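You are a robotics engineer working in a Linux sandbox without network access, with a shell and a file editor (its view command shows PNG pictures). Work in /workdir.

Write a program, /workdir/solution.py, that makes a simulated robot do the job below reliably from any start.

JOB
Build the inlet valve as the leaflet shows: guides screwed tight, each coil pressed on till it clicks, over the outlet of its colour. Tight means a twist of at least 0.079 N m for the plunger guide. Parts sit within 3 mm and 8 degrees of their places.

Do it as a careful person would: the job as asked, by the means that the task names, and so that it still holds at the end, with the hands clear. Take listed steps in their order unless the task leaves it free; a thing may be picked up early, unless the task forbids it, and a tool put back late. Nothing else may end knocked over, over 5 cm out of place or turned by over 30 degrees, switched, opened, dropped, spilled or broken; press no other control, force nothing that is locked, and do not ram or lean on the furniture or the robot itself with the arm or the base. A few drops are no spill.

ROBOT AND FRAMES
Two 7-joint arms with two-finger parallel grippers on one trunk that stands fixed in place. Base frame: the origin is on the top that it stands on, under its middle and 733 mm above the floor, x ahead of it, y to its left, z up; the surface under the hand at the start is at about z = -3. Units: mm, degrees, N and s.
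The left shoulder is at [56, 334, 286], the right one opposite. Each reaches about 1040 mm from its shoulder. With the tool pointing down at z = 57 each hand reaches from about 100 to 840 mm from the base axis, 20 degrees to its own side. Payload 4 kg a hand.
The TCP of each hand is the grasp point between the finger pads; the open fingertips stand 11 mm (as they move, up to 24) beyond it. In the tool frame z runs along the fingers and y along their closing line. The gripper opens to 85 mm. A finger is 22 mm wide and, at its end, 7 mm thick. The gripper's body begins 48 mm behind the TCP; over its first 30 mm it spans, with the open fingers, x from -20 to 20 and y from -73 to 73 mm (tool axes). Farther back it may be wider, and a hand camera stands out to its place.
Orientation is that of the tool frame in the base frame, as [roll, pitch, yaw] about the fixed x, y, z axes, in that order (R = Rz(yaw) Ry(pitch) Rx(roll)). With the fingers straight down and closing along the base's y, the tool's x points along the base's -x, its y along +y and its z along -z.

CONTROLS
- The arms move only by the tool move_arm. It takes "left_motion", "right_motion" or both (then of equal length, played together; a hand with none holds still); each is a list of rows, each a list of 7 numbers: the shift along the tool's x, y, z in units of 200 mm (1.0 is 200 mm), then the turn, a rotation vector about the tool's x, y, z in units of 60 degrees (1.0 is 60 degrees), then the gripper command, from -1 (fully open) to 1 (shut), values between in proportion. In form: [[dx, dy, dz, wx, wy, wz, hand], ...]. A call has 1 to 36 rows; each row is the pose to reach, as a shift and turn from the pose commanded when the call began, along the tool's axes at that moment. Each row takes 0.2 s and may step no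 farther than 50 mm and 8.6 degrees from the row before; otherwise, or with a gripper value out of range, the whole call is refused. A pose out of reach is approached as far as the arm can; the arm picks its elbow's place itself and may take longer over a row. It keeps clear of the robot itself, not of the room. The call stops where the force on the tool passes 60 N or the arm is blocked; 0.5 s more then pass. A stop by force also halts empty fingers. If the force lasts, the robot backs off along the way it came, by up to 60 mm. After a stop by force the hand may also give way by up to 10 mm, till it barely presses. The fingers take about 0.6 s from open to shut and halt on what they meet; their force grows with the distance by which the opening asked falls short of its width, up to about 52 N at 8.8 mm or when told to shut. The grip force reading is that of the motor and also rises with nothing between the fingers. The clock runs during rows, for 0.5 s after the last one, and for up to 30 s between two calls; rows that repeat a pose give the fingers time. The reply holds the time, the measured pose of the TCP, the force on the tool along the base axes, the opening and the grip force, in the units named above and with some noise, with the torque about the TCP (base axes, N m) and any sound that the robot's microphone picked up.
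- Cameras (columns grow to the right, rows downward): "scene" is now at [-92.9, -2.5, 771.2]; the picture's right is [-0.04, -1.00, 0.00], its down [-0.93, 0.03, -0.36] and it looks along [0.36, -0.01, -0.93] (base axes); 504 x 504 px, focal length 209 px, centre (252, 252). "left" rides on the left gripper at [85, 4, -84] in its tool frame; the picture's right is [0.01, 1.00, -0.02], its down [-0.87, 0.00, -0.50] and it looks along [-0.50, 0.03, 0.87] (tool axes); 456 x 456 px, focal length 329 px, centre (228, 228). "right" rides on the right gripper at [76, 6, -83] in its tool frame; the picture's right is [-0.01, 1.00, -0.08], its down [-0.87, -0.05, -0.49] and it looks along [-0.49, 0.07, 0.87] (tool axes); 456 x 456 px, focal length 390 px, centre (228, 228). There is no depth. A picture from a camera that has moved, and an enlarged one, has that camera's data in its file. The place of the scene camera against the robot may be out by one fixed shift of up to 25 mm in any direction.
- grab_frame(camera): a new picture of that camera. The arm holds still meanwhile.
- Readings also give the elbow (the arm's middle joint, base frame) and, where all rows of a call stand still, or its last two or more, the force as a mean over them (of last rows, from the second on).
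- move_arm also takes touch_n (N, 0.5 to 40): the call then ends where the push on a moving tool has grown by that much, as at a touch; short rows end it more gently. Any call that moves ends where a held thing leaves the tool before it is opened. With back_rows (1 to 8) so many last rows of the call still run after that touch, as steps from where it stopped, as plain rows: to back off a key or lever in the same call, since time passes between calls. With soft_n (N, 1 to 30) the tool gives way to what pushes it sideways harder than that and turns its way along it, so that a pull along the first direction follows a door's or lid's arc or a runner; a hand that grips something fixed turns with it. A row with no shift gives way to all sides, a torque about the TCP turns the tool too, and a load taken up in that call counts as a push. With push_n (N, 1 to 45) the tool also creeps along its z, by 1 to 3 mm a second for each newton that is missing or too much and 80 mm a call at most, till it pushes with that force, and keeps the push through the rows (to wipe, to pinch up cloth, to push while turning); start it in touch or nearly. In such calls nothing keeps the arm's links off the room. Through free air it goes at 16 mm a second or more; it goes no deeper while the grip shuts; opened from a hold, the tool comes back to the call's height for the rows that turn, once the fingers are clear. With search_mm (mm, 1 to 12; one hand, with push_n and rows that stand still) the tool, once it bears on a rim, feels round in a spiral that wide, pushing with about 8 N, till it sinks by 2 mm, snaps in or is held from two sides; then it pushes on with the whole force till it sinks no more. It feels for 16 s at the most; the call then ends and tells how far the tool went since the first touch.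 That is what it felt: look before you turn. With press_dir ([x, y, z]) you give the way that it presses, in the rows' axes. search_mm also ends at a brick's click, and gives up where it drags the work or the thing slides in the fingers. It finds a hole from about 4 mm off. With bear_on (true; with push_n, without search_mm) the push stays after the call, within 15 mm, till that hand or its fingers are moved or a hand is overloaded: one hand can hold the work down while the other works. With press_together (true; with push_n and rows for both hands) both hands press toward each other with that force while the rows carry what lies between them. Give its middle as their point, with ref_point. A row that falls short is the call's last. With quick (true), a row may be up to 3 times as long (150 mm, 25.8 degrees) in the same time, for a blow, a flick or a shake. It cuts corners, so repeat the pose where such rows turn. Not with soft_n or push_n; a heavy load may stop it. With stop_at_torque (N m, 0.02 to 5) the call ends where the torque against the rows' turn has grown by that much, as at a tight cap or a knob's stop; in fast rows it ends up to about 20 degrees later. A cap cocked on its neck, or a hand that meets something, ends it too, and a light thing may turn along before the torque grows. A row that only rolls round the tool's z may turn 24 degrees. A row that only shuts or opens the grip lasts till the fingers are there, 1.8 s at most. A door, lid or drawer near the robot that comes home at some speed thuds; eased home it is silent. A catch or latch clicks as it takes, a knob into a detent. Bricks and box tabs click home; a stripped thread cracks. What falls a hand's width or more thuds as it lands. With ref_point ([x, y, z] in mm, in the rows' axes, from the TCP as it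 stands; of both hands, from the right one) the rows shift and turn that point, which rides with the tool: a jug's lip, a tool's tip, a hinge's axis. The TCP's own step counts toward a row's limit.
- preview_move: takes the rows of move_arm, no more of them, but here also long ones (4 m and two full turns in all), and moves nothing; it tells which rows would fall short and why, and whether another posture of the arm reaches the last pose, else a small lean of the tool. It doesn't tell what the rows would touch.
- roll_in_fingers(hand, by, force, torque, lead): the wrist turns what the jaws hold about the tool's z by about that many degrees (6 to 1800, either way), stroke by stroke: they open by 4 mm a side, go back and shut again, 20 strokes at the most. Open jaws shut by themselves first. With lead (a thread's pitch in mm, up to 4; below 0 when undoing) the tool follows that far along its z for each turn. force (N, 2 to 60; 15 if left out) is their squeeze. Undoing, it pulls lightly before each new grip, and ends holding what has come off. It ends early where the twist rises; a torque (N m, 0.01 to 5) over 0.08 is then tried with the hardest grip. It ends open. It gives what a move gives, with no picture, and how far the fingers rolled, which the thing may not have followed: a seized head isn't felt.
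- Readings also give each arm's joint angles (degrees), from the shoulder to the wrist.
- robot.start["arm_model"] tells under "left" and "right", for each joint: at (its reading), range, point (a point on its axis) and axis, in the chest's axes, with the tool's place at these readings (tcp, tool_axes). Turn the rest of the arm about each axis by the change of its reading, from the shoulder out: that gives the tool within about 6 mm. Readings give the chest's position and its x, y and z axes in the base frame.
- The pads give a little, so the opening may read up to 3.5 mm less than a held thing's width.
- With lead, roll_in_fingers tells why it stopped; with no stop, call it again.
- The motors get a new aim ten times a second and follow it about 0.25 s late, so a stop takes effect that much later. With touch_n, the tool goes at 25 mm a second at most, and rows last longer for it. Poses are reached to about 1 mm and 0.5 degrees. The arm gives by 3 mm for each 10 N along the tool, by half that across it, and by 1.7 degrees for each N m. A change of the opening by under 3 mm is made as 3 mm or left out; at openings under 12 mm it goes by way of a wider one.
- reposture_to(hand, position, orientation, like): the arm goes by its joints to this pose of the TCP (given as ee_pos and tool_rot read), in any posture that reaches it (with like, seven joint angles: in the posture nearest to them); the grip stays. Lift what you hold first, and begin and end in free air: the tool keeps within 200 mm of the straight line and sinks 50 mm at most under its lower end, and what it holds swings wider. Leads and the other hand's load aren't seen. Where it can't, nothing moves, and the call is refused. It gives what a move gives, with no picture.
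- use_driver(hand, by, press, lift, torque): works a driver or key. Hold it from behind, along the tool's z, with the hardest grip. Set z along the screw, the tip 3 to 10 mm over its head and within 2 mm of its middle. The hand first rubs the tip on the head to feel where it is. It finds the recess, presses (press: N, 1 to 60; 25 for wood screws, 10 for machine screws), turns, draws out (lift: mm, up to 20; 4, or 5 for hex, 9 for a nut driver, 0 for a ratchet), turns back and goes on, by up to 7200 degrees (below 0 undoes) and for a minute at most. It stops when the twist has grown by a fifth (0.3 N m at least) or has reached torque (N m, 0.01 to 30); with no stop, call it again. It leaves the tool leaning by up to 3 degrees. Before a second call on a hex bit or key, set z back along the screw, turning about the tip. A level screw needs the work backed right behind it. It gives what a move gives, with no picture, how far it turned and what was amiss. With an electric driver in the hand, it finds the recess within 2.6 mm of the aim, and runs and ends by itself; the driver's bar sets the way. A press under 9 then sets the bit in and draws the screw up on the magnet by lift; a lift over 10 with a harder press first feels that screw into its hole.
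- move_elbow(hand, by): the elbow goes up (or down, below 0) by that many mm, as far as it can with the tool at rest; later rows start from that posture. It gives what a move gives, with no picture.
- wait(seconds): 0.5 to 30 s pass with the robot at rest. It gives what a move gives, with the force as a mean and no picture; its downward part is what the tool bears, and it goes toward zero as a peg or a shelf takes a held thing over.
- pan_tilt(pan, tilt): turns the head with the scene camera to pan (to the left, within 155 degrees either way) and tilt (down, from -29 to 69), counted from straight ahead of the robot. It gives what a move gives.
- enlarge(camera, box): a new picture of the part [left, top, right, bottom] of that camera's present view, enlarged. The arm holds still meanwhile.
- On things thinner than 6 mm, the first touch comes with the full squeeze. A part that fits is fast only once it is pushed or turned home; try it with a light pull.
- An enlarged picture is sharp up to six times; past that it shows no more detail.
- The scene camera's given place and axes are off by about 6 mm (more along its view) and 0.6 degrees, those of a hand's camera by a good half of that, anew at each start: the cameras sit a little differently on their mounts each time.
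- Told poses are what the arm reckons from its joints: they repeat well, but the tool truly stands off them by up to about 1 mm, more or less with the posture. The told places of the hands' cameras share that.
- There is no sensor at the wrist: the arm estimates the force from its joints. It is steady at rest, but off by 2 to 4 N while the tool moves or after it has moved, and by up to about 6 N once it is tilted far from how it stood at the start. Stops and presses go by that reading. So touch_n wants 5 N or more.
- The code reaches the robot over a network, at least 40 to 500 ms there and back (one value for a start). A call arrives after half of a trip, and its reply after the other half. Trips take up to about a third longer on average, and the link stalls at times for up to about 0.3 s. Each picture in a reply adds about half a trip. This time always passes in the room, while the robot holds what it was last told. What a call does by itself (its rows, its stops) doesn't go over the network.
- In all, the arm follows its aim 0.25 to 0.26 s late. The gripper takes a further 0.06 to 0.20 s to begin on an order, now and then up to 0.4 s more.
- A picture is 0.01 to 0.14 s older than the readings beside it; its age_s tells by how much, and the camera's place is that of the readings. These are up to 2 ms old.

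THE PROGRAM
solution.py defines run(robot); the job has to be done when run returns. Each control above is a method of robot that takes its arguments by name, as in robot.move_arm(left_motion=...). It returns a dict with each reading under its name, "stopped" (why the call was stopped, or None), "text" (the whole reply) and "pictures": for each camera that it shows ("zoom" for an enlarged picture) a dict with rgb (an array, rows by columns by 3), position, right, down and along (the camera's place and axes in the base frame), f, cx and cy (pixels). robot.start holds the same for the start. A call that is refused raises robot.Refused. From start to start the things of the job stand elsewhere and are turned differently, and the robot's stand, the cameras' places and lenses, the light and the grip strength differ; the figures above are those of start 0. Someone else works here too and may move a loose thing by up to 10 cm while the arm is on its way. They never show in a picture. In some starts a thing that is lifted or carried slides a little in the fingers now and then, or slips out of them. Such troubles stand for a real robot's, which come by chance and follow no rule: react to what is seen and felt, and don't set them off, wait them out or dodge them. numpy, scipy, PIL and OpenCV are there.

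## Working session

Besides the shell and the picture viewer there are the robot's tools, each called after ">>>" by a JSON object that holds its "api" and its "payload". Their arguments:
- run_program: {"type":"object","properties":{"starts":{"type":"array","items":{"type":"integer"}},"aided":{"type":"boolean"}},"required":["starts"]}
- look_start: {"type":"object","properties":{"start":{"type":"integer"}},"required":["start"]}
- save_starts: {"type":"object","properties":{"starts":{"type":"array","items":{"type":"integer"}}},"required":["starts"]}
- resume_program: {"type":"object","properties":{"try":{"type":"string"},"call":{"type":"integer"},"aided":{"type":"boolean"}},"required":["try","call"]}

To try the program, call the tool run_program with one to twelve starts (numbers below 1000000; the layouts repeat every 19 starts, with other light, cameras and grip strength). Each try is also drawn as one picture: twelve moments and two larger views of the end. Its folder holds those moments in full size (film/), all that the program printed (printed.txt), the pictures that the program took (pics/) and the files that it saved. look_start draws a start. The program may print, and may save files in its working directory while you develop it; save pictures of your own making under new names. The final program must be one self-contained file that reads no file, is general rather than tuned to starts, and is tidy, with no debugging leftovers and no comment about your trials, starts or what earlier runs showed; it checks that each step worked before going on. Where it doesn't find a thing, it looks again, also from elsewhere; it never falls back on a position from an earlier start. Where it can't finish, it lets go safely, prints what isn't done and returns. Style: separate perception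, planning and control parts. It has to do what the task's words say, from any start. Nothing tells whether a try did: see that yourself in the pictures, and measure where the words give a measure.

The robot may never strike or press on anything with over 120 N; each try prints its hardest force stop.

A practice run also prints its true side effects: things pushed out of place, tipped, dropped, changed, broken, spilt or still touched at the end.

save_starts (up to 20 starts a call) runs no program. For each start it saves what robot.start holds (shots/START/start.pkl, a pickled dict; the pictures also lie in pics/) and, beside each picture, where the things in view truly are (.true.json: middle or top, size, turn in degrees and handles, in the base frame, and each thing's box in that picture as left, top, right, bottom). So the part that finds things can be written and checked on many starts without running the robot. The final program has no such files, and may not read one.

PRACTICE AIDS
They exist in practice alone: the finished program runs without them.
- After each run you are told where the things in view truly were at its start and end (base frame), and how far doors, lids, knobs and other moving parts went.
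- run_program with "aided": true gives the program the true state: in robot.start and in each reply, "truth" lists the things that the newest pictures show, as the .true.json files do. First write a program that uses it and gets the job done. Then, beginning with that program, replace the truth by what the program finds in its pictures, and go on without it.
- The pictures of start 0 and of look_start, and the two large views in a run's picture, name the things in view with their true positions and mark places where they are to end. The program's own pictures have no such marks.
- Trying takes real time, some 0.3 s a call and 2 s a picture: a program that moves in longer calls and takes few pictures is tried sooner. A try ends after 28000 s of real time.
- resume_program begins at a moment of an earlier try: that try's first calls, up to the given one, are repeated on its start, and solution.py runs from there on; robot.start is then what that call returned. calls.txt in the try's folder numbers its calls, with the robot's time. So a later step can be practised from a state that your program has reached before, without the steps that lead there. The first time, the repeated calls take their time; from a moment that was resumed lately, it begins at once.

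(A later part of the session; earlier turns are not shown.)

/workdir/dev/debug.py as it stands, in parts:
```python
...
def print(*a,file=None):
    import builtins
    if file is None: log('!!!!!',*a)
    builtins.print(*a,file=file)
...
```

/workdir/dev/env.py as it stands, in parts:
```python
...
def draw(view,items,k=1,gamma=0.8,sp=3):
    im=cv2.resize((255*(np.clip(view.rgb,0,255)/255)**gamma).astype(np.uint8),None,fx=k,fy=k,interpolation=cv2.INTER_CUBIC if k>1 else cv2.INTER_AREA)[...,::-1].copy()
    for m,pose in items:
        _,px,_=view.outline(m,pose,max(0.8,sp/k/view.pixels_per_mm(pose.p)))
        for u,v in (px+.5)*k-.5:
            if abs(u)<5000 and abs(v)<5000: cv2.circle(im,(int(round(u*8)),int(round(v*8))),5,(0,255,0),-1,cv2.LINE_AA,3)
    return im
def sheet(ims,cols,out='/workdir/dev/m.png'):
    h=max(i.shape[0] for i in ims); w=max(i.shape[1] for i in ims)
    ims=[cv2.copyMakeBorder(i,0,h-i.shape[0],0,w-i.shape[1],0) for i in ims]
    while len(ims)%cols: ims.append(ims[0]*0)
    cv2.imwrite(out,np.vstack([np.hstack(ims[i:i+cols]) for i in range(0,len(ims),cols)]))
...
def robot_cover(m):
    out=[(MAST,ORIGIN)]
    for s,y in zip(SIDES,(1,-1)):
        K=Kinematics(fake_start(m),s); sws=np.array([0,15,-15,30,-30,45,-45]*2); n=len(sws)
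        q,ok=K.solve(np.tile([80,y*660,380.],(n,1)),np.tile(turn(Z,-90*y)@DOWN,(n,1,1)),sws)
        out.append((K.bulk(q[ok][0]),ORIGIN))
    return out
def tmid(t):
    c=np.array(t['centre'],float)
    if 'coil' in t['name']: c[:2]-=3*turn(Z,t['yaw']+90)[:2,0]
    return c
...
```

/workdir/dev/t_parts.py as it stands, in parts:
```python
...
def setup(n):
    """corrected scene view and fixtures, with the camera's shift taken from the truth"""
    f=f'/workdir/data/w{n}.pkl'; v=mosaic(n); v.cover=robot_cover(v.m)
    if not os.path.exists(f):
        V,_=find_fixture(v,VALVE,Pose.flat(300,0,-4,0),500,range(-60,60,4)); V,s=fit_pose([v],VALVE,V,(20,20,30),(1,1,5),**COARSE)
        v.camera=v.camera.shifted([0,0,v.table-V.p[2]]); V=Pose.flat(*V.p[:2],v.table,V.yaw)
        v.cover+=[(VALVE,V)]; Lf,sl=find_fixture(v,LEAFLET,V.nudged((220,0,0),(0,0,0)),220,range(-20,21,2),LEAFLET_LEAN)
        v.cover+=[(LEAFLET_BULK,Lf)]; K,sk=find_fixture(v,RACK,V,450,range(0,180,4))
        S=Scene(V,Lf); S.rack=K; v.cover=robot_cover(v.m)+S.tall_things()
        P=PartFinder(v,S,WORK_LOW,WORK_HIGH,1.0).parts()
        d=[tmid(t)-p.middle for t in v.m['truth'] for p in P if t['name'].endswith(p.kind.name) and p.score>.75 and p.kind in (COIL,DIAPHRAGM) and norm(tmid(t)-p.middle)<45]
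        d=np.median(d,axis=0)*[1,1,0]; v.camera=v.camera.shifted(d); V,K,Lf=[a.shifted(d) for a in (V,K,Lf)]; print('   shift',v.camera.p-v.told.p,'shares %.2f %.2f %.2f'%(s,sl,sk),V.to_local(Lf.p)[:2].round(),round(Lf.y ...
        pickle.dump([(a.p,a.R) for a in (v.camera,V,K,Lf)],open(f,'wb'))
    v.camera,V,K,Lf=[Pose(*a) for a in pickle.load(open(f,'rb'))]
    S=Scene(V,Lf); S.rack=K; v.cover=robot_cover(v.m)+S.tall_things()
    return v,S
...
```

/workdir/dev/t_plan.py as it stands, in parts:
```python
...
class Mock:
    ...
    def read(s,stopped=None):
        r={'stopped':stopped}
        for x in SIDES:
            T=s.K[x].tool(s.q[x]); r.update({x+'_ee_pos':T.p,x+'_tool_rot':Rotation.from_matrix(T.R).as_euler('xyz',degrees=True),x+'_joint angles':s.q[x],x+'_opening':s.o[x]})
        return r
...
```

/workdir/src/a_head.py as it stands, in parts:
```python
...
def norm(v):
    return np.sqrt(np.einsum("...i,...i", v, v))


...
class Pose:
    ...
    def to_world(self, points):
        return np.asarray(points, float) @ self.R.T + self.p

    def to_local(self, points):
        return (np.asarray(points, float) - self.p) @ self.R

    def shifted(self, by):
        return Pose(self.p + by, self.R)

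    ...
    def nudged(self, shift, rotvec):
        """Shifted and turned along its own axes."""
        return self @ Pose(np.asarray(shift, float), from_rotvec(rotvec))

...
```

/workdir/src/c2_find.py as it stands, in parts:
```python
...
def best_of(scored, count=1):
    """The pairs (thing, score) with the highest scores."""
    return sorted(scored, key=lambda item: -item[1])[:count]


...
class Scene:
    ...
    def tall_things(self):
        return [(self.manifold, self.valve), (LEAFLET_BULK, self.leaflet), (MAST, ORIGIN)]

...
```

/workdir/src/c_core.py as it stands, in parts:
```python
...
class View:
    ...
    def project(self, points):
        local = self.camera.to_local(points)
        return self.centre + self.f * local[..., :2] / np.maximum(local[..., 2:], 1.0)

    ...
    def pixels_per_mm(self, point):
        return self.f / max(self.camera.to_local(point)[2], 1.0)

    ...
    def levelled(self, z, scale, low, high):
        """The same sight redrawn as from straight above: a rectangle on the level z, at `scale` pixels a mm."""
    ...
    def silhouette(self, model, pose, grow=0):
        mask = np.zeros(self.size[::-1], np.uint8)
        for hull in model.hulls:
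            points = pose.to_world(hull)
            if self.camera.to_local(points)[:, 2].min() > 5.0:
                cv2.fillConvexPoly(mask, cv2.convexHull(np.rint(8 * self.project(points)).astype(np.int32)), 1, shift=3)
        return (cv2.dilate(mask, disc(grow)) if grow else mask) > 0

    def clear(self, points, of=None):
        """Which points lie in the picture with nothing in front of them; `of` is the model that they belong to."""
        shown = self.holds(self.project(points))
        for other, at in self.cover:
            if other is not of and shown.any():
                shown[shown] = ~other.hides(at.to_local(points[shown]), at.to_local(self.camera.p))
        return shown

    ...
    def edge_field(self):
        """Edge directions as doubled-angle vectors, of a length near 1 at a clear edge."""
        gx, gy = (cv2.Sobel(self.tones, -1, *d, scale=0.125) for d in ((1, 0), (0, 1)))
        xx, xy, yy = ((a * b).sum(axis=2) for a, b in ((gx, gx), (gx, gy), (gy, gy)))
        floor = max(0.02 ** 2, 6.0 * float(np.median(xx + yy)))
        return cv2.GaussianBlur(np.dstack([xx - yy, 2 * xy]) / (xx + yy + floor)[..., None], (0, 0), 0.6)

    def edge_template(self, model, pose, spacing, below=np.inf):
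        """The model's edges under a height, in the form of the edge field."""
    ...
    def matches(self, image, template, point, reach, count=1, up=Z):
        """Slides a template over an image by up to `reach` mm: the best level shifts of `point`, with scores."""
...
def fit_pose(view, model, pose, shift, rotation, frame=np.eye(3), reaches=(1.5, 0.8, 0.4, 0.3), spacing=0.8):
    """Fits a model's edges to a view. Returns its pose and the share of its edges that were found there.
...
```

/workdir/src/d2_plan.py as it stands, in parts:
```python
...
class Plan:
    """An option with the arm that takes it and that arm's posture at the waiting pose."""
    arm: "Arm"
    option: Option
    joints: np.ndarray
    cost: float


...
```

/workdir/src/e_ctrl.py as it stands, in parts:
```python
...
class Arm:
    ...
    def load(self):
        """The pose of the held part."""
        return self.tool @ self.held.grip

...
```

```bash
cd /workdir && ls runs/025_start0 | head -20; cut -c1-190 runs/025_start0/log.txt | sed -n 1,110p
```

```text
calls.txt
d001_near.jpg
d001_near.pkl
d002_near.jpg
d002_near.pkl
d003_near.jpg
d003_near.pkl
d004_near.jpg
d004_near.pkl
d005_near.jpg
d005_near.pkl
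d006_near.jpg
d006_near.pkl
d007_near.jpg
d007_near.pkl
d008_near.jpg
d008_near.pkl
d009_near.jpg
d009_near.pkl
d010_near.jpg
[23 24s/23] go left [392. -14. 266.] tilt 0 yaw -2 cost 0.0/0.9 open 85.0 q [ 46  25   0  82   0  73 136]
[23 24s/24]    route left 2
[28 40s/30] near 0.91 d [-9.79  2.04  7.48] rot [-0.41 -0.16 -0.46] d001_near
[28 40s/30] go left [384.  60. 193.] tilt 0 yaw -2 cost 0.0/0.1 open 85.0 q [ 40  22   0 101   0  57 142]
[31 42s/31] near 0.83 d [-0.1   0.16  0.09] rot [ 0.    0.11 -0.  ] d002_near
[31 42s/31] go left [444.  24. 193.] tilt 0 yaw 118 cost 0.0/0.8 open 85.0 q [38 30  0 87  0 62 24]
[34 46s/34] near 0.86 d [-1.88 -3.07  0.24] rot [-0.17  0.1   0.01] d003_near
[34 46s/34] go left [382. -11. 193.] tilt 0 yaw -122 cost 0.0/0.9 open 85.0 q [  46   28    0   92    0   60 -105]
[35 48s/34]    route left 1
[39 56s/38] near 0.87 d [0.24 0.06 0.06] rot [ 0.03 -0.19  0.04] d004_near
[42 65s/41]   move_arm l  [382.3, -11.8, 72.0] F [-1.0, -1.8, 1.1] o 14.4 touch  []
[44 68s/42] touch level -3.280431452799654 was 3.4794165402693586
[44 68s/42] go left [383. -11. 102.] tilt 0 yaw -122 cost 0.0/0.0 open 85.0 q [  46   35    0   99    0   46 -105]
[47 69s/44] near 0.83 d [0.18 0.01 0.27] rot [-0.06 -0.04 -0.01] d005_near
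[47 69s/44] go left [352. -28. 102.] tilt 0 yaw 118 cost 0.0/0.8 open 85.0 q [ 51  35   0 100   0  45  11]
[50 73s/46] near 0.81 d [-0.05  0.27 -0.21] rot [ 0.04  0.03 -0.01] d006_near
[50 73s/46] go left [381. -46. 102.] tilt 0 yaw -2 cost 0.0/1.0 open 85.0 q [ 49  38   0  93   0  49 133]
[51 75s/47]    route left 1
[55 84s/51] near 0.86 d [ 0.44 -0.19 -0.11] rot [ 0.05 -0.03  0.  ] d007_near
[56 86s/52] CAL left [-2.19 -3.34  6.06] [-0.08  0.45 -0.01] valve [382.67 -11.24  -3.28] -1.749372371100946 bias [0. 0. 0.]
[56 86s/52] go right [383. -11. 267.] tilt 0 yaw -122 cost 0.0/0.9 open 85.0 q [44 22  0 87  0 71 14]
[57 87s/52]    route left 2
[59 95s/56]    route right 2
[64 105s/60] near 0.83 d [ -3.09  -1.48 -10.77] rot [-0.57 -0.19 -0.12] d008_near
[64 105s/60] go right [438. -46. 176.] tilt 0 yaw -122 cost 0.0/0.1 open 85.0 q [37 29  0 93  0 58 21]
[67 107s/62] near 0.79 d [0.14 0.55 0.02] rot [ 0.04  0.17 -0.07] d009_near
[67 107s/62] go right [377. -79. 176.] tilt 0 yaw -1 cost 0.0/0.8 open 85.0 q [ 38  22   0 106   0  52 140]
[70 112s/64] near 0.79 d [ 2.28 -6.49 -0.27] rot [-0.15 -0.03 -0.01] d010_near
[70 112s/64] go right [382. -12. 176.] tilt 0 yaw 118 cost 0.0/1.5 open 85.0 q [  44   27    0   97    0   56 -106]
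[71 113s/65]    route right 1
[75 127s/70] near 0.79 d [ 0.16  0.23 -0.16] rot [-0.13 -0.15  0.  ] d011_near
[78 134s/72]   move_arm r  [382.1, -11.9, 71.6] F [-0.8, 0.2, 1.2] o 13.6 touch  []
[80 136s/74] touch level -3.6804314527996596 was -14.050909496090986
[80 136s/74] go right [382. -12. 101.] tilt 0 yaw 118 cost 0.0/0.0 open 85.0 q [  44   34    0  102    0   44 -106]
[83 137s/75] near 0.77 d [ 0.03  0.1  -0.11] rot [-0.02 -0.05  0.01] d012_near
[83 137s/75] go right [412. -30. 101.] tilt 0 yaw -122 cost 0.0/0.8 open 85.0 q [ 40  35   0 100   0  45  18]
[86 142s/77] near 0.79 d [0.56 0.15 0.38] rot [ 0.12  0.01 -0.06] d013_near
[86 142s/77] go right [381. -47. 101.] tilt 0 yaw -2 cost 0.0/0.9 open 85.0 q [ 41  31   0 107   0  42 137]
[87 143s/78]    route right 1
[91 152s/83] near 0.80 d [ 0.08 -0.14 -0.1 ] rot [-0.02  0.04  0.02] d014_near
[92 154s/83] CAL right [ 4.56  5.8  -9.31] [ 0.46 -0.2  -0.32] valve [382.67 -11.24  -3.28] -1.749372371100946 bias [0.46 0.42 0.4 ]
[92 154s/99] found p(388,178)1.18 p(391,268)1.15 p(389,223)1.13 g/103(471,398)0.90 g/103(547,244)0.78 cg(505,-16)0.90 cb(275,-86)0.98 g/103(471,163)0.86 cr(205,-184)1.01 s(183,-342)1.05 d(39
[92 154s/99] colours ('red', 'blue', 'green') scene error [-7.18  3.59 -9.52] [-0.19  0.28  0.12] rack [390.12 223.97  -3.28] leaflet [597.95 -86.04  -3.78]
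[93 166s/103] ===== diaphragm over the red outlet
[93 166s/103] go right [306.   3.  29.] tilt 0 yaw 0 cost 0.0/0.1 open 25.4 q [ 53  26   0 107   0  47 127]
[97 167s/106] found p(388,178)1.13 cb(275,-85)0.72 d(309,77)1.09 d(306,2)1.10 d016_find
[97 167s/106] rest diaphragm 0.82 d [-0.74  0.32  0.  ] rot [-0.03  0.02 -0.  ] d017_rest
[97 167s/107] go right [306.   2.  29.] tilt 0 yaw -0 cost 0.0/0.2 open 25.4 q [ 53  26   0 107   0  47 127]
[104 179s/111] took right diaphragm o 10.0 gf 13.8 grip [ 0.11 -0.64  7.68]
[106 182s/113] go right [384.  41.  75.] tilt 0 yaw -17 cost 0.0/2.0 open 19.4 q [ 49  35   0  92   0  53 115]
[111 184s/116] held diaphragm 0.78 d [-1.9   0.04  4.44] rot [ 0.09  4.41 -0.  ] d018_held
[111 184s/116] valve d [-0.29  0.08  0.  ] rot [ 0.   -0.   -0.01]
[114 190s/120]   move_arm r  [380.5, 41.9, 78.7] F [0.3, -3.0, 1.8] o 10.0 touch  []
[116 190s/121] held diaphragm 0.83 d [-0.21 -0.18 -0.08] rot [-0.05  0.39  0.01] d019_held
[116 190s/121] let go at [ 1.23 51.83 46.11]
[120 193s/123] seat diaphragm 0.91 d [-0.48  0.84  1.74] rot [ 9.91  7.52 -0.82] d020_seat
[120 193s/123] !!!!! diaphragm over the red outlet: the part does not sit as it should
[120 193s/123] ===== diaphragm over the red outlet
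[120 193s/123] go right [388.  36.  76.] tilt 12 yaw -47 cost 0.0/2.2 open 25.4 q [ 39  30   2  91 -16  60 104]
[125 197s/128] found g/103(470,163)0.67 cg(504,-16)0.72 d(308,77)1.05 d021_find
[125 197s/128] rest diaphragm 0.73 d [-0.47  0.24  0.11] rot [0.27 0.27 0.01] d022_rest
[125 197s/128] go right [388.  36.  76.] tilt 13 yaw -47 cost 0.0/2.2 open 25.4 q [ 38  30   2  91 -16  60 104]
[132 209s/133] took right diaphragm o 8.8 gf 26.4 grip [-0.26  0.37  7.69]
[134 213s/135] go right [384.  40.  75.] tilt 0 yaw -17 cost 0.0/2.0 open 19.4 q [ 49  35   0  92   0  53 115]
[139 216s/139] held diaphragm 0.70 d [-0.01  0.19 -0.06] rot [-0.14 -0.46 -0.  ] d023_held
[139 216s/139] valve d [-0.34  0.12  0.  ] rot [ 0. -0. -0.]
[142 222s/142]   move_arm r  [384.2, 39.6, 77.8] F [-1.1, 0.1, 0.6] o 8.8 touch  []
[143 232s/150]   move_arm r {'push_n': 8.0, 'search_mm': 3.0} [383.0, 37.9, 74.4] F [-1.7, -0.3, 2.4] o 8.8 stopped in row 5 (right hand): it sank and bears again, or is held from two sides;
[145 232s/151] held diaphragm 0.80 d [5.72 0.72 2.7 ] rot [ 0.43 26.6  -0.1 ] d024_held
[145 232s/151] let go at [-5.86 53.24 43.38]
[149 236s/154] seat diaphragm 0.81 d [-0.05 -0.02  0.26] rot [ 0.74 -0.02  0.  ] d025_seat
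[149 236s/154] ===== diaphragm over the blue outlet
[149 236s/154] go right [ 396. -134.   29.] tilt 0 yaw -90 cost 0.0/0.7 open 25.4 q [ 30  24   0 112   0  45  60]
[154 241s/158] found d(396,-134)1.09 p(401,-61)0.43 p(400,-71)0.46 d026_find
[154 241s/158] rest diaphragm 0.86 d [-0.17 -0.16  0.01] rot [-0.1   0.05 -0.  ] d027_rest
[154 241s/158] go right [ 396. -134.   29.] tilt 0 yaw -90 cost 0.0/0.2 open 25.4 q [ 30  24   0 112   0  45  60]
[161 251s/162] took right diaphragm o 9.6 gf 15.5 grip [ 0.23 -0.06  7.57]
[163 254s/164] go right [383. -11.  75.] tilt 0 yaw -77 cost 0.0/2.1 open 19.4 q [ 45  31   0 100   0  50  58]
[168 257s/168] held diaphragm 0.72 d [-0.08  0.21  0.01] rot [ 0.06  0.16 -0.  ] d028_held
[168 257s/168] valve d [-0.21 -0.    0.  ] rot [ 0.   -0.   -0.01]
[171 264s/172]   move_arm r  [382.0, -11.2, 74.2] F [-0.4, -0.9, 0.0] o 9.6 touch  []
[173 264s/173] held diaphragm 0.76 d [-1.46  0.11  3.23] rot [ 0.01  2.96 -0.  ] d029_held
[173 264s/173] let go at [ 0.36 -1.01 42.58]
[177 267s/175] seat diaphragm 0.92 d [-0.01 -0.   -1.66] rot [-0.06 -0.3  -0.  ] d030_seat
[177 267s/175] ===== diaphragm over the green outlet
[177 267s/176] go right [309.  77.  29.] tilt 0 yaw 0 cost 0.0/1.0 open 25.4 q [ 58  33   0  95   0  53 122]
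[182 272s/179] found p(389,223)1.13 d(309,76)1.10 d031_find
[182 272s/179] rest diaphragm 0.86 d [-0.29  0.12  0.01] rot [-0.04 -0.01 -0.  ] d032_rest
[182 272s/179] go right [309.  77.  29.] tilt 0 yaw 0 cost 0.0/1.1 open 25.4 q [ 58  33   0  95   0  53 122]
[189 283s/183] took right diaphragm o 9.2 gf 15.6 grip [-0.03 -0.05  8.27]
[191 286s/186] go right [381. -63.  75.] tilt 0 yaw -32 cost 0.0/1.6 open 19.4 q [ 39  27   0 107   0  46 109]
[196 290s/190] held diaphragm 0.73 d [-0.17 -0.26 -0.11] rot [-0.12 -0.03  0.  ] d033_held
[196 290s/190] valve d [-0.09  0.02  0.  ] rot [ 0.   -0.   -0.01]
[199 296s/194]   move_arm r  [380.4, -63.1, 75.1] F [1.3, -2.5, 2.0] o 9.2 touch  []
[201 296s/195] held diaphragm 0.73 d [-0.21 -0.07 -0.02] rot [-0.25  0.3   0.  ] d034_held
[201 296s/195] let go at [ -0.17 -52.02  46.14]
[205 299s/197] seat diaphragm 0.92 d [-0.02 -0.02 -0.98] rot [ 0.25 -0.21 -0.  ] d035_seat
[205 299s/197] ===== plunger over the red outlet
[205 299s/198] go left [391. 269.  40.] tilt 1 yaw -15 cost 0.0/0.9 open 20.0 q [-34  29 -59 119  32  50 152]
[206 301s/199]    route right 2
[208 309s/202]    route left 2
[214 316s/207] found p(391,268)1.17 p(388,179)1.12 p(389,223)1.11 g/103(471,164)0.73 p/90(498,390)0.52 p/90(477,384)0.43 p/90(468,409)0.44 g/90(476,406)0.36 d036_find
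[214 316s/207] rest plunger 0.82 d [-0.03  0.48 -0.01] rot [ 0.37 -0.07 -0.  ] d037_rest
[214 316s/208] go left [391. 269.  40.] tilt 1 yaw -15 cost 0.0/0.5 open 20.0 q [-33  29 -58 118  31  50 152]
[221 328s/212] took left plunger o 6.0 gf 22.8 grip [ 0.24  0.12 15.47]
[223 330s/214] go left [385.  41.  89.] tilt 0 yaw -2 cost 0.0/0.5 open 14.0 q [ 41  27   0 102   0  51 141]
[224 332s/215]    route left 1
[230 338s/220] held plunger 0.88 d [0.38 0.04 0.21] rot [ 0.38  0.46 -0.  ] d038_held
[230 338s/220] valve d [0.02 0.14 0.  ] rot [ 0. -0.  0.]
[235 344s/225] held plunger 0.75 d [-0.13 -0.36 -0.06] rot [-0.55  0.44  0.  ] d039_held
```

```bash
cd /workdir && sed -i 's/fit_pose(\[v\],/fit_pose(v,/' dev/t_parts.py && cat > dev/t_thr.py <<'EOF'
import sys
args=sys.argv[1:]
__name__='x'
exec(open('/workdir/dev/t_parts.py').read())
for n in map(int,args):
    v,S=setup(n); cov=robot_cover(v.m)
    v.cover=cov; _,sv=fit_pose(v,VALVE,S.valve,(20,20,30),(1,1,5),**COARSE)
    wrong=max(fit_pose(v,VALVE,S.valve.nudged(a,b*Z),(20,20,30),(1,1,5),**COARSE)[1] for a,b in (((20,0,0),180),((0,52,0),0),((0,0,0),90)))
    v.cover=cov+[(VALVE,S.valve)]; _,sl=fit_pose(v,LEAFLET,S.leaflet,(20,20,0),(0,0,10),**COARSE)
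    wl=max(fit_pose(v,LEAFLET,S.leaflet.nudged(a,0*Z),(20,20,0),(0,0,10),**COARSE)[1] for a in ((0,100,0),(0,-100,0),(0,50,0)))
    _,sk=fit_pose(v,RACK,S.rack,(20,20,0),(0,0,10),**COARSE)
    v.cover=cov+S.tall_things()+[(RACK,S.rack)]
    g=[]
    for y in range(-64,65,16):
        pose=Pose(S.rack.to_world((0.,y,RACK_FLOOR)))
        if v.clear(pose.to_world([(0,0,10),(0,0,26)])).all():
            g+=[(pose.shifted(s),c) for s,c in v.matches(v.edge_field,v.edge_template(PLUNGER.model,pose,0.8),pose.p,10.)]
    T=[t for t in v.m['truth'] if t['name'].endswith('plunger')]
    tr={i:0 for i in range(len(T))}; fa=[0]
    for pose,c in g:
        p,s=fit_pose(v,PLUNGER.model,pose,(2,2,.3),(1,1,0))
        i=[i for i,t in enumerate(T) if norm((tmid(t)-p.p)[:2])<6]
        if i: tr[i[0]]=max(tr[i[0]],round(s,2))
        else: fa.append(round(s,2))
    print(n,'ppm %.1f'%v.pixels_per_mm(S.rack.p),'valve %.2f/%.2f leaflet %.2f/%.2f rack %.2f'%(sv,wrong,sl,wl,sk),'pl',[(s,int(S.rack.to_local(tmid(T[i]))[0]),int(S.rack.to_local(tmid(T[i]))[1])) for i,s in tr.items()],'false',max(fa),flush=True)
EOF
(python3 dev/t_thr.py $(seq 95 104) > /tmp/a.txt & python3 dev/t_thr.py $(seq 105 113) > /tmp/b.txt; wait; cat /tmp/a.txt /tmp/b.txt)
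```

```text
Traceback (most recent call last):
  File "/workdir/dev/t_thr.py", line 4, in <module>
    exec(open('/workdir/dev/t_parts.py').read())
    ~~~~^^^^^^^^^^^^^^^^^^^^^^^^^^^^^^^^^^^^^^^^
  File "<string>", line 1, in <module>
  File "<string>", line 4, in <module>
  File "/workdir/src/d2_plan.py", line 21, in <module>
    @dataclass(eq=False)
     ~~~~~~~~~^^^^^^^^^^
AttributeError: 'NoneType' object has no attribute '__dict__'. Did you mean: '__dir__'?
Traceback (most recent call last):
  File "/workdir/dev/t_thr.py", line 4, in <module>
    exec(open('/workdir/dev/t_parts.py').read())
    ~~~~^^^^^^^^^^^^^^^^^^^^^^^^^^^^^^^^^^^^^^^^
  File "<string>", line 1, in <module>
  File "<string>", line 4, in <module>
  File "/workdir/src/d2_plan.py", line 21, in <module>
    @dataclass(eq=False)
     ~~~~~~~~~^^^^^^^^^^
AttributeError: 'NoneType' object has no attribute '__dict__'. Did you mean: '__dir__'?
```

```bash
cd /workdir && sed -i 's/    arm: "Arm"/    arm: object/' src/d2_plan.py && (python3 dev/t_thr.py $(seq 95 104) > /tmp/a.txt & python3 dev/t_thr.py $(seq 105 113) > /tmp/b.txt; wait; cat /tmp/a.txt /tmp/b.txt) 2>&1 | tail -30
```

```text
95 ppm 1.2 valve 0.81/0.33 leaflet 0.47/0.32 rack 0.64 pl [(0.3, -2, 45), (0.32, -1, 0), (0.29, -1, -44)] false 0.19
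96 ppm 1.3 valve 0.79/0.37 leaflet 0.36/0.32 rack 0.70 pl [(0.46, 0, 44), (0.44, 0, 0), (0.58, 0, -45)] false 0.3
97 ppm 1.2 valve 0.79/0.34 leaflet 0.40/0.34 rack 0.50 pl [(0.45, -2, 45), (0.46, -1, 0), (0.46, 0, -63)] false 0.27
98 ppm 1.3 valve 0.73/0.35 leaflet 0.39/0.36 rack 0.44 pl [(0.48, 3, 43), (0.48, 3, 0), (0.59, 1, -45)] false 0.14
99 ppm 1.4 valve 0.80/0.34 leaflet 0.45/0.29 rack 0.55 pl [(0.19, 0, 44), (0.24, 0, -1), (0.28, 0, -46)] false 0.26
100 ppm 1.2 valve 0.76/0.35 leaflet 0.57/0.44 rack 0.53 pl [(0.4, 2, -44), (0.37, 1, 1), (0.43, 2, 46)] false 0.21
101 ppm 1.4 valve 0.77/0.36 leaflet 0.35/0.27 rack 0.72 pl [(0.3, -3, 44), (0.31, -2, 0), (0.45, 5, -62)] false 0.32
102 ppm 1.2 valve 0.80/0.36 leaflet 0.34/0.30 rack 0.44 pl [(0.35, 0, 43), (0.34, 0, -1), (0.33, 0, -46)] false 0.21
103 ppm 1.2 valve 0.80/0.39 leaflet 0.49/0.34 rack 0.48 pl [(0.38, -3, 43), (0.4, -2, -1), (0.42, -2, -46)] false 0.15
104 ppm 1.3 valve 0.79/0.35 leaflet 0.34/0.26 rack 0.58 pl [(0.46, 2, 44), (0.43, 2, 0), (0.28, 7, -61)] false 0.28
105 ppm 1.2 valve 0.82/0.34 leaflet 0.54/0.37 rack 0.54 pl [(0.39, -6, 63), (0.29, 0, -1), (0.24, 0, -46)] false 0.28
106 ppm 1.3 valve 0.78/0.35 leaflet 0.37/0.31 rack 0.62 pl [(0.36, -9, 62), (0.28, 0, 0), (0.44, 0, -45)] false 0.32
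107 ppm 1.2 valve 0.78/0.38 leaflet 0.30/0.27 rack 0.56 pl [(0.43, -5, 61), (0.37, -1, 0), (0.38, 0, -45)] false 0.31
108 ppm 1.3 valve 0.78/0.38 leaflet 0.43/0.27 rack 0.68 pl [(0.53, 5, -60), (0.49, 0, 0), (0.33, 0, 45)] false 0.3
109 ppm 1.3 valve 0.76/0.35 leaflet 0.40/0.28 rack 0.70 pl [(0.48, -1, 44), (0.42, -1, 0), (0.51, -1, -44)] false 0.26
110 ppm 1.3 valve 0.77/0.36 leaflet 0.38/0.31 rack 0.66 pl [(0.49, -7, 60), (0.39, 0, 0), (0.4, 0, -45)] false 0.3
111 ppm 1.3 valve 0.81/0.34 leaflet 0.51/0.38 rack 0.63 pl [(0.34, 5, 44), (0.29, 5, 0), (0.35, 3, -45)] false 0.21
112 ppm 1.3 valve 0.80/0.34 leaflet 0.34/0.33 rack 0.53 pl [(0.48, 0, 44), (0.48, 0, 0), (0.49, 0, -45)] false 0.23
113 ppm 1.2 valve 0.77/0.35 leaflet 0.45/0.37 rack 0.47 pl [(0.38, -1, 62), (0.43, 0, 0), (0.51, 2, -63)] false 0.29
```

```bash
cd /workdir && cat > dev/t_leaf.py <<'EOF'
import sys
args=sys.argv[1:]; sys.argv=sys.argv[:1]
exec(open('/workdir/dev/t_parts.py').read())
ims=[]
for n in map(int,args):
    v,S=setup(n); cov=robot_cover(v.m); out=[]
    for model,true,around,reach,yaws,lean,cover in ((LEAFLET,S.leaflet,S.valve.nudged((220,0,0),(0,0,0)),220,range(-20,21,2),LEAFLET_LEAN,[(VALVE,S.valve)]),(RACK,S.rack,S.valve,450,range(0,180,4),ORIGIN,[(VALVE,S.valve),(LEAFLET_BULK,S.leaflet)])):
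        v.cover=cov+cover; view=v; table=around.p[2]
        coarse, fine = (view.levelled(table, scale, WORK_LOW, WORK_HIGH) for scale in (0.3, 0.6))
        for other, at in view.cover: coarse.edge_field[coarse.silhouette(other, at, 4)] = 0.0
        guesses = []
        for yaw in yaws:
            pose = around.nudged((0, 0, 0), yaw * Z) @ lean
            template = coarse.edge_template(model, pose, 3.0, below=table + 60.0)
            guesses += [(pose.shifted(shift), score) for shift, score in coarse.matches(coarse.edge_field, template, pose.p, reach, 4)]
        guesses = [(pose.shifted(shift), score) for pose, _ in best_of(guesses, 60) for shift, score in fine.matches(fine.edge_field, fine.edge_template(model, pose, 3.0), pose.p, 20.0)]
        R=[[0,0,0]];W=[[0,0,0]]
        for pose,sc in best_of(guesses,12):
            p,s=fit_pose(view, model, pose, (20, 20, 0), (0, 0, 10), **COARSE)
            c=float((fine.edge_field*fine.edge_template(model,p,3.0)).sum())
            (R if norm(p.p-true.p)<15 else W).append([sc,s,c])
        out+=[np.max(R,axis=0),np.max(W,axis=0),'|']
    print(n,*out,S.valve.to_local(S.leaflet.p)[:2].round(),round(S.leaflet.yaw-S.valve.yaw),flush=True)
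    v.cover=cov+[(VALVE,S.valve)]
    if n in (107,112):
        im=draw(v,[(LEAFLET,S.leaflet)],1,sp=8); px=v.project(S.leaflet.to_world(LEAFLET.corners)); a=np.maximum(px.min(0)-30,0).astype(int); b=(px.max(0)+30).astype(int); ims.append(im[a[1]:b[1],a[0]:b[0]])
if ims: sheet(ims,1)
EOF
(python3 dev/t_leaf.py $(seq 95 104) > /tmp/a.txt & python3 dev/t_leaf.py $(seq 105 113) > /tmp/b.txt; wait; cat /tmp/a.txt /tmp/b.txt) 2>&1 | tail -30
```

```text
95 [0.68 0.44 0.68] [0.46 0.28 0.44] | [0.75 0.65 0.74] [0.45 0.2  0.52] | [216. -68.] -7
96 [0.63 0.36 0.63] [0.39 0.33 0.4 ] | [0.77 0.7  0.77] [0.35 0.2  0.37] | [215. -50.] 1
97 [0.65 0.51 0.67] [0.44 0.33 0.46] | [0.74 0.5  0.74] [0 0 0] | [233. -59.] 1
98 [0.48 0.39 0.46] [0.32 0.35 0.37] | [0.81 0.46 0.83] [0.41 0.29 0.4 ] | [228. -88.] 2
99 [0.63 0.48 0.61] [0.38 0.29 0.36] | [0.76 0.55 0.76] [0.44 0.14 0.43] | [213.  -2.] 2
100 [0.69 0.53 0.67] [0.43 0.36 0.42] | [0.76 0.53 0.78] [0.52 0.2  0.53] | [227.  19.] 6
101 [0.52 0.32 0.55] [0.31 0.3  0.32] | [0.76 0.72 0.76] [0.42 0.12 0.41] | [187. -30.] -4
102 [0.66 0.34 0.63] [0.38 0.3  0.38] | [0.74 0.45 0.75] [0.51 0.22 0.5 ] | [209.  77.] 0
103 [0.66 0.49 0.67] [0.43 0.35 0.42] | [0.65 0.48 0.65] [0.48 0.19 0.59] | [233. -68.] 3
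104 [0.62 0.34 0.61] [0.38 0.26 0.4 ] | [0.75 0.58 0.75] [0.43 0.15 0.47] | [200. -76.] 1
105 [0.66 0.54 0.67] [0.46 0.38 0.46] | [0.73 0.54 0.75] [0.39 0.24 0.01] | [244. -20.] 2
106 [0.65 0.41 0.67] [0.4  0.33 0.41] | [0.71 0.64 0.71] [0.37 0.28 0.49] | [227. -48.] 2
107 [0.66 0.32 0.67] [0.42 0.27 0.41] | [0.76 0.56 0.78] [0.56 0.26 0.59] | [ 220. -136.] 6
108 [0.63 0.43 0.66] [0.37 0.27 0.39] | [0.74 0.69 0.76] [0.36 0.05 0.37] | [205. -44.] 11
109 [0.67 0.41 0.68] [0.41 0.3  0.43] | [0.75 0.7  0.75] [0.46 0.2  0.45] | [224.  80.] 7
110 [0.67 0.43 0.66] [0.41 0.34 0.4 ] | [0.74 0.66 0.74] [0.67 0.35 0.67] | [217.  22.] -4
111 [0.63 0.52 0.65] [0.41 0.33 0.4 ] | [0.73 0.63 0.73] [0.53 0.19 0.49] | [225.  36.] 2
112 [0.65 0.37 0.69] [0.38 0.33 0.4 ] | [0.73 0.53 0.72] [0.5  0.32 0.5 ] | [203.  82.] -11
113 [0.64 0.46 0.69] [0.38 0.38 0.39] | [0.7  0.47 0.71] [0.53 0.18 0.52] | [229.  39.] -3
```

View /workdir/dev/m.png

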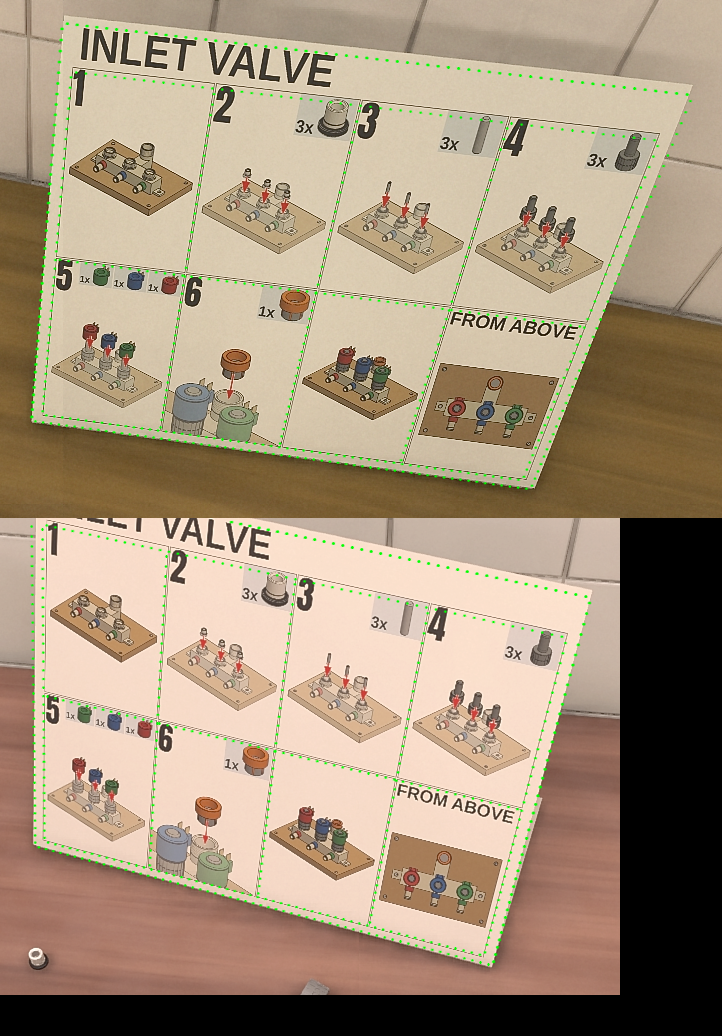

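```bash
cd /workdir && python3 - <<'EOF'
import pickle,glob,json,collections
c=collections.Counter()
for n in range(95,114):
    for t in pickle.load(open(f'data/m{n}.pkl','rb'))['truth']:
        c[t['name'].split()[-1],round(t.get('tilt',0)/3)*3]+=1
print(sorted(c.items()))
c=collections.Counter()
for f in glob.glob('shots/*/pics/*scene*.true.json')+glob.glob('shots/*/*scene*.true.json'):
    T=json.load(open(f)); T=T if isinstance(T,list) else T.get('things',T)
    for t in T: c[t['name'].split()[-1],round(t.get('tilt',0)/3)*3]+=1
print(sorted(c.items()))
m=pickle.load(open('data/m105.pkl','rb'))
for t in m['truth']: print(t['name'],t['centre'],t.get('foot_top_z'),t.get('tilt'))
print(m['truth'][0])
EOF
grep -c . runs/025_start*/calls.txt; grep -h "slipped" -B2 runs/025_start*/log.txt | cut -c1-200 | head -20
```

```text
[(('coil', 0), 57), (('diaphragm', 0), 55), (('guide', 99), 1), (('guide', 102), 56), (('leaflet', 0), 1), (('plunger', 0), 57), (('sieve', 0), 19)]
[(('coil', 0), 92), (('diaphragm', 0), 40), (('guide', 99), 1), (('guide', 102), 92), (('leaflet', 0), 31), (('plunger', 0), 39), (('sieve', 0), 30)]
steel plunger [399.0, 245.0, 13.0] [0.0, 26.0] 0
valve diaphragm [470.0, 101.0, 3.0] [-4.0, 10.0] 0
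steel plunger [392.0, 180.0, 13.0] [0.0, 26.0] 0
valve diaphragm [483.0, -28.0, 3.0] [-4.0, 10.0] 0
steel plunger [383.0, 136.0, 13.0] [0.0, 26.0] 0
inlet sieve [416.0, -160.0, 6.0] [-4.0, 16.0] 0
plunger guide [569.0, 203.0, 8.0] [-10.0, 27.0] 103
red valve coil [475.0, -202.0, 9.0] [-4.0, 22.0] 0
plunger guide [204.0, 246.0, 8.0] [-10.0, 27.0] 103
blue valve coil [467.0, -90.0, 9.0] [-4.0, 22.0] 0
plunger guide [398.0, -204.0, 8.0] [-10.0, 27.0] 103
green valve coil [292.0, -288.0, 9.0] [-4.0, 22.0] 0
valve diaphragm [246.0, -33.0, 3.0] [-4.0, 10.0] 0
{'name': 'steel plunger', 'centre': [399.0, 245.0, 13.0], 'size': [6.0, 6.0, 26.0], 'yaw': -105.0, 'tilt': 0, 'foot_top_z': [0.0, 26.0]}
runs/025_start0/calls.txt:870
runs/025_start1/calls.txt:766
runs/025_start2/calls.txt:1300
runs/025_start3/calls.txt:267
[192 263s/163] took left diaphragm o 8.4 gf 15.6 grip [-0.31  0.09  7.88]
[194 266s/165] go left [309. -32.  72.] tilt 0 yaw 51 cost 0.0/2.2 open 19.4 q [ 55  29   0 103   0  48  74]
[196 270s/169] !!!!! diaphragm over the blue outlet: the diaphragm slipped out of the fingers
```

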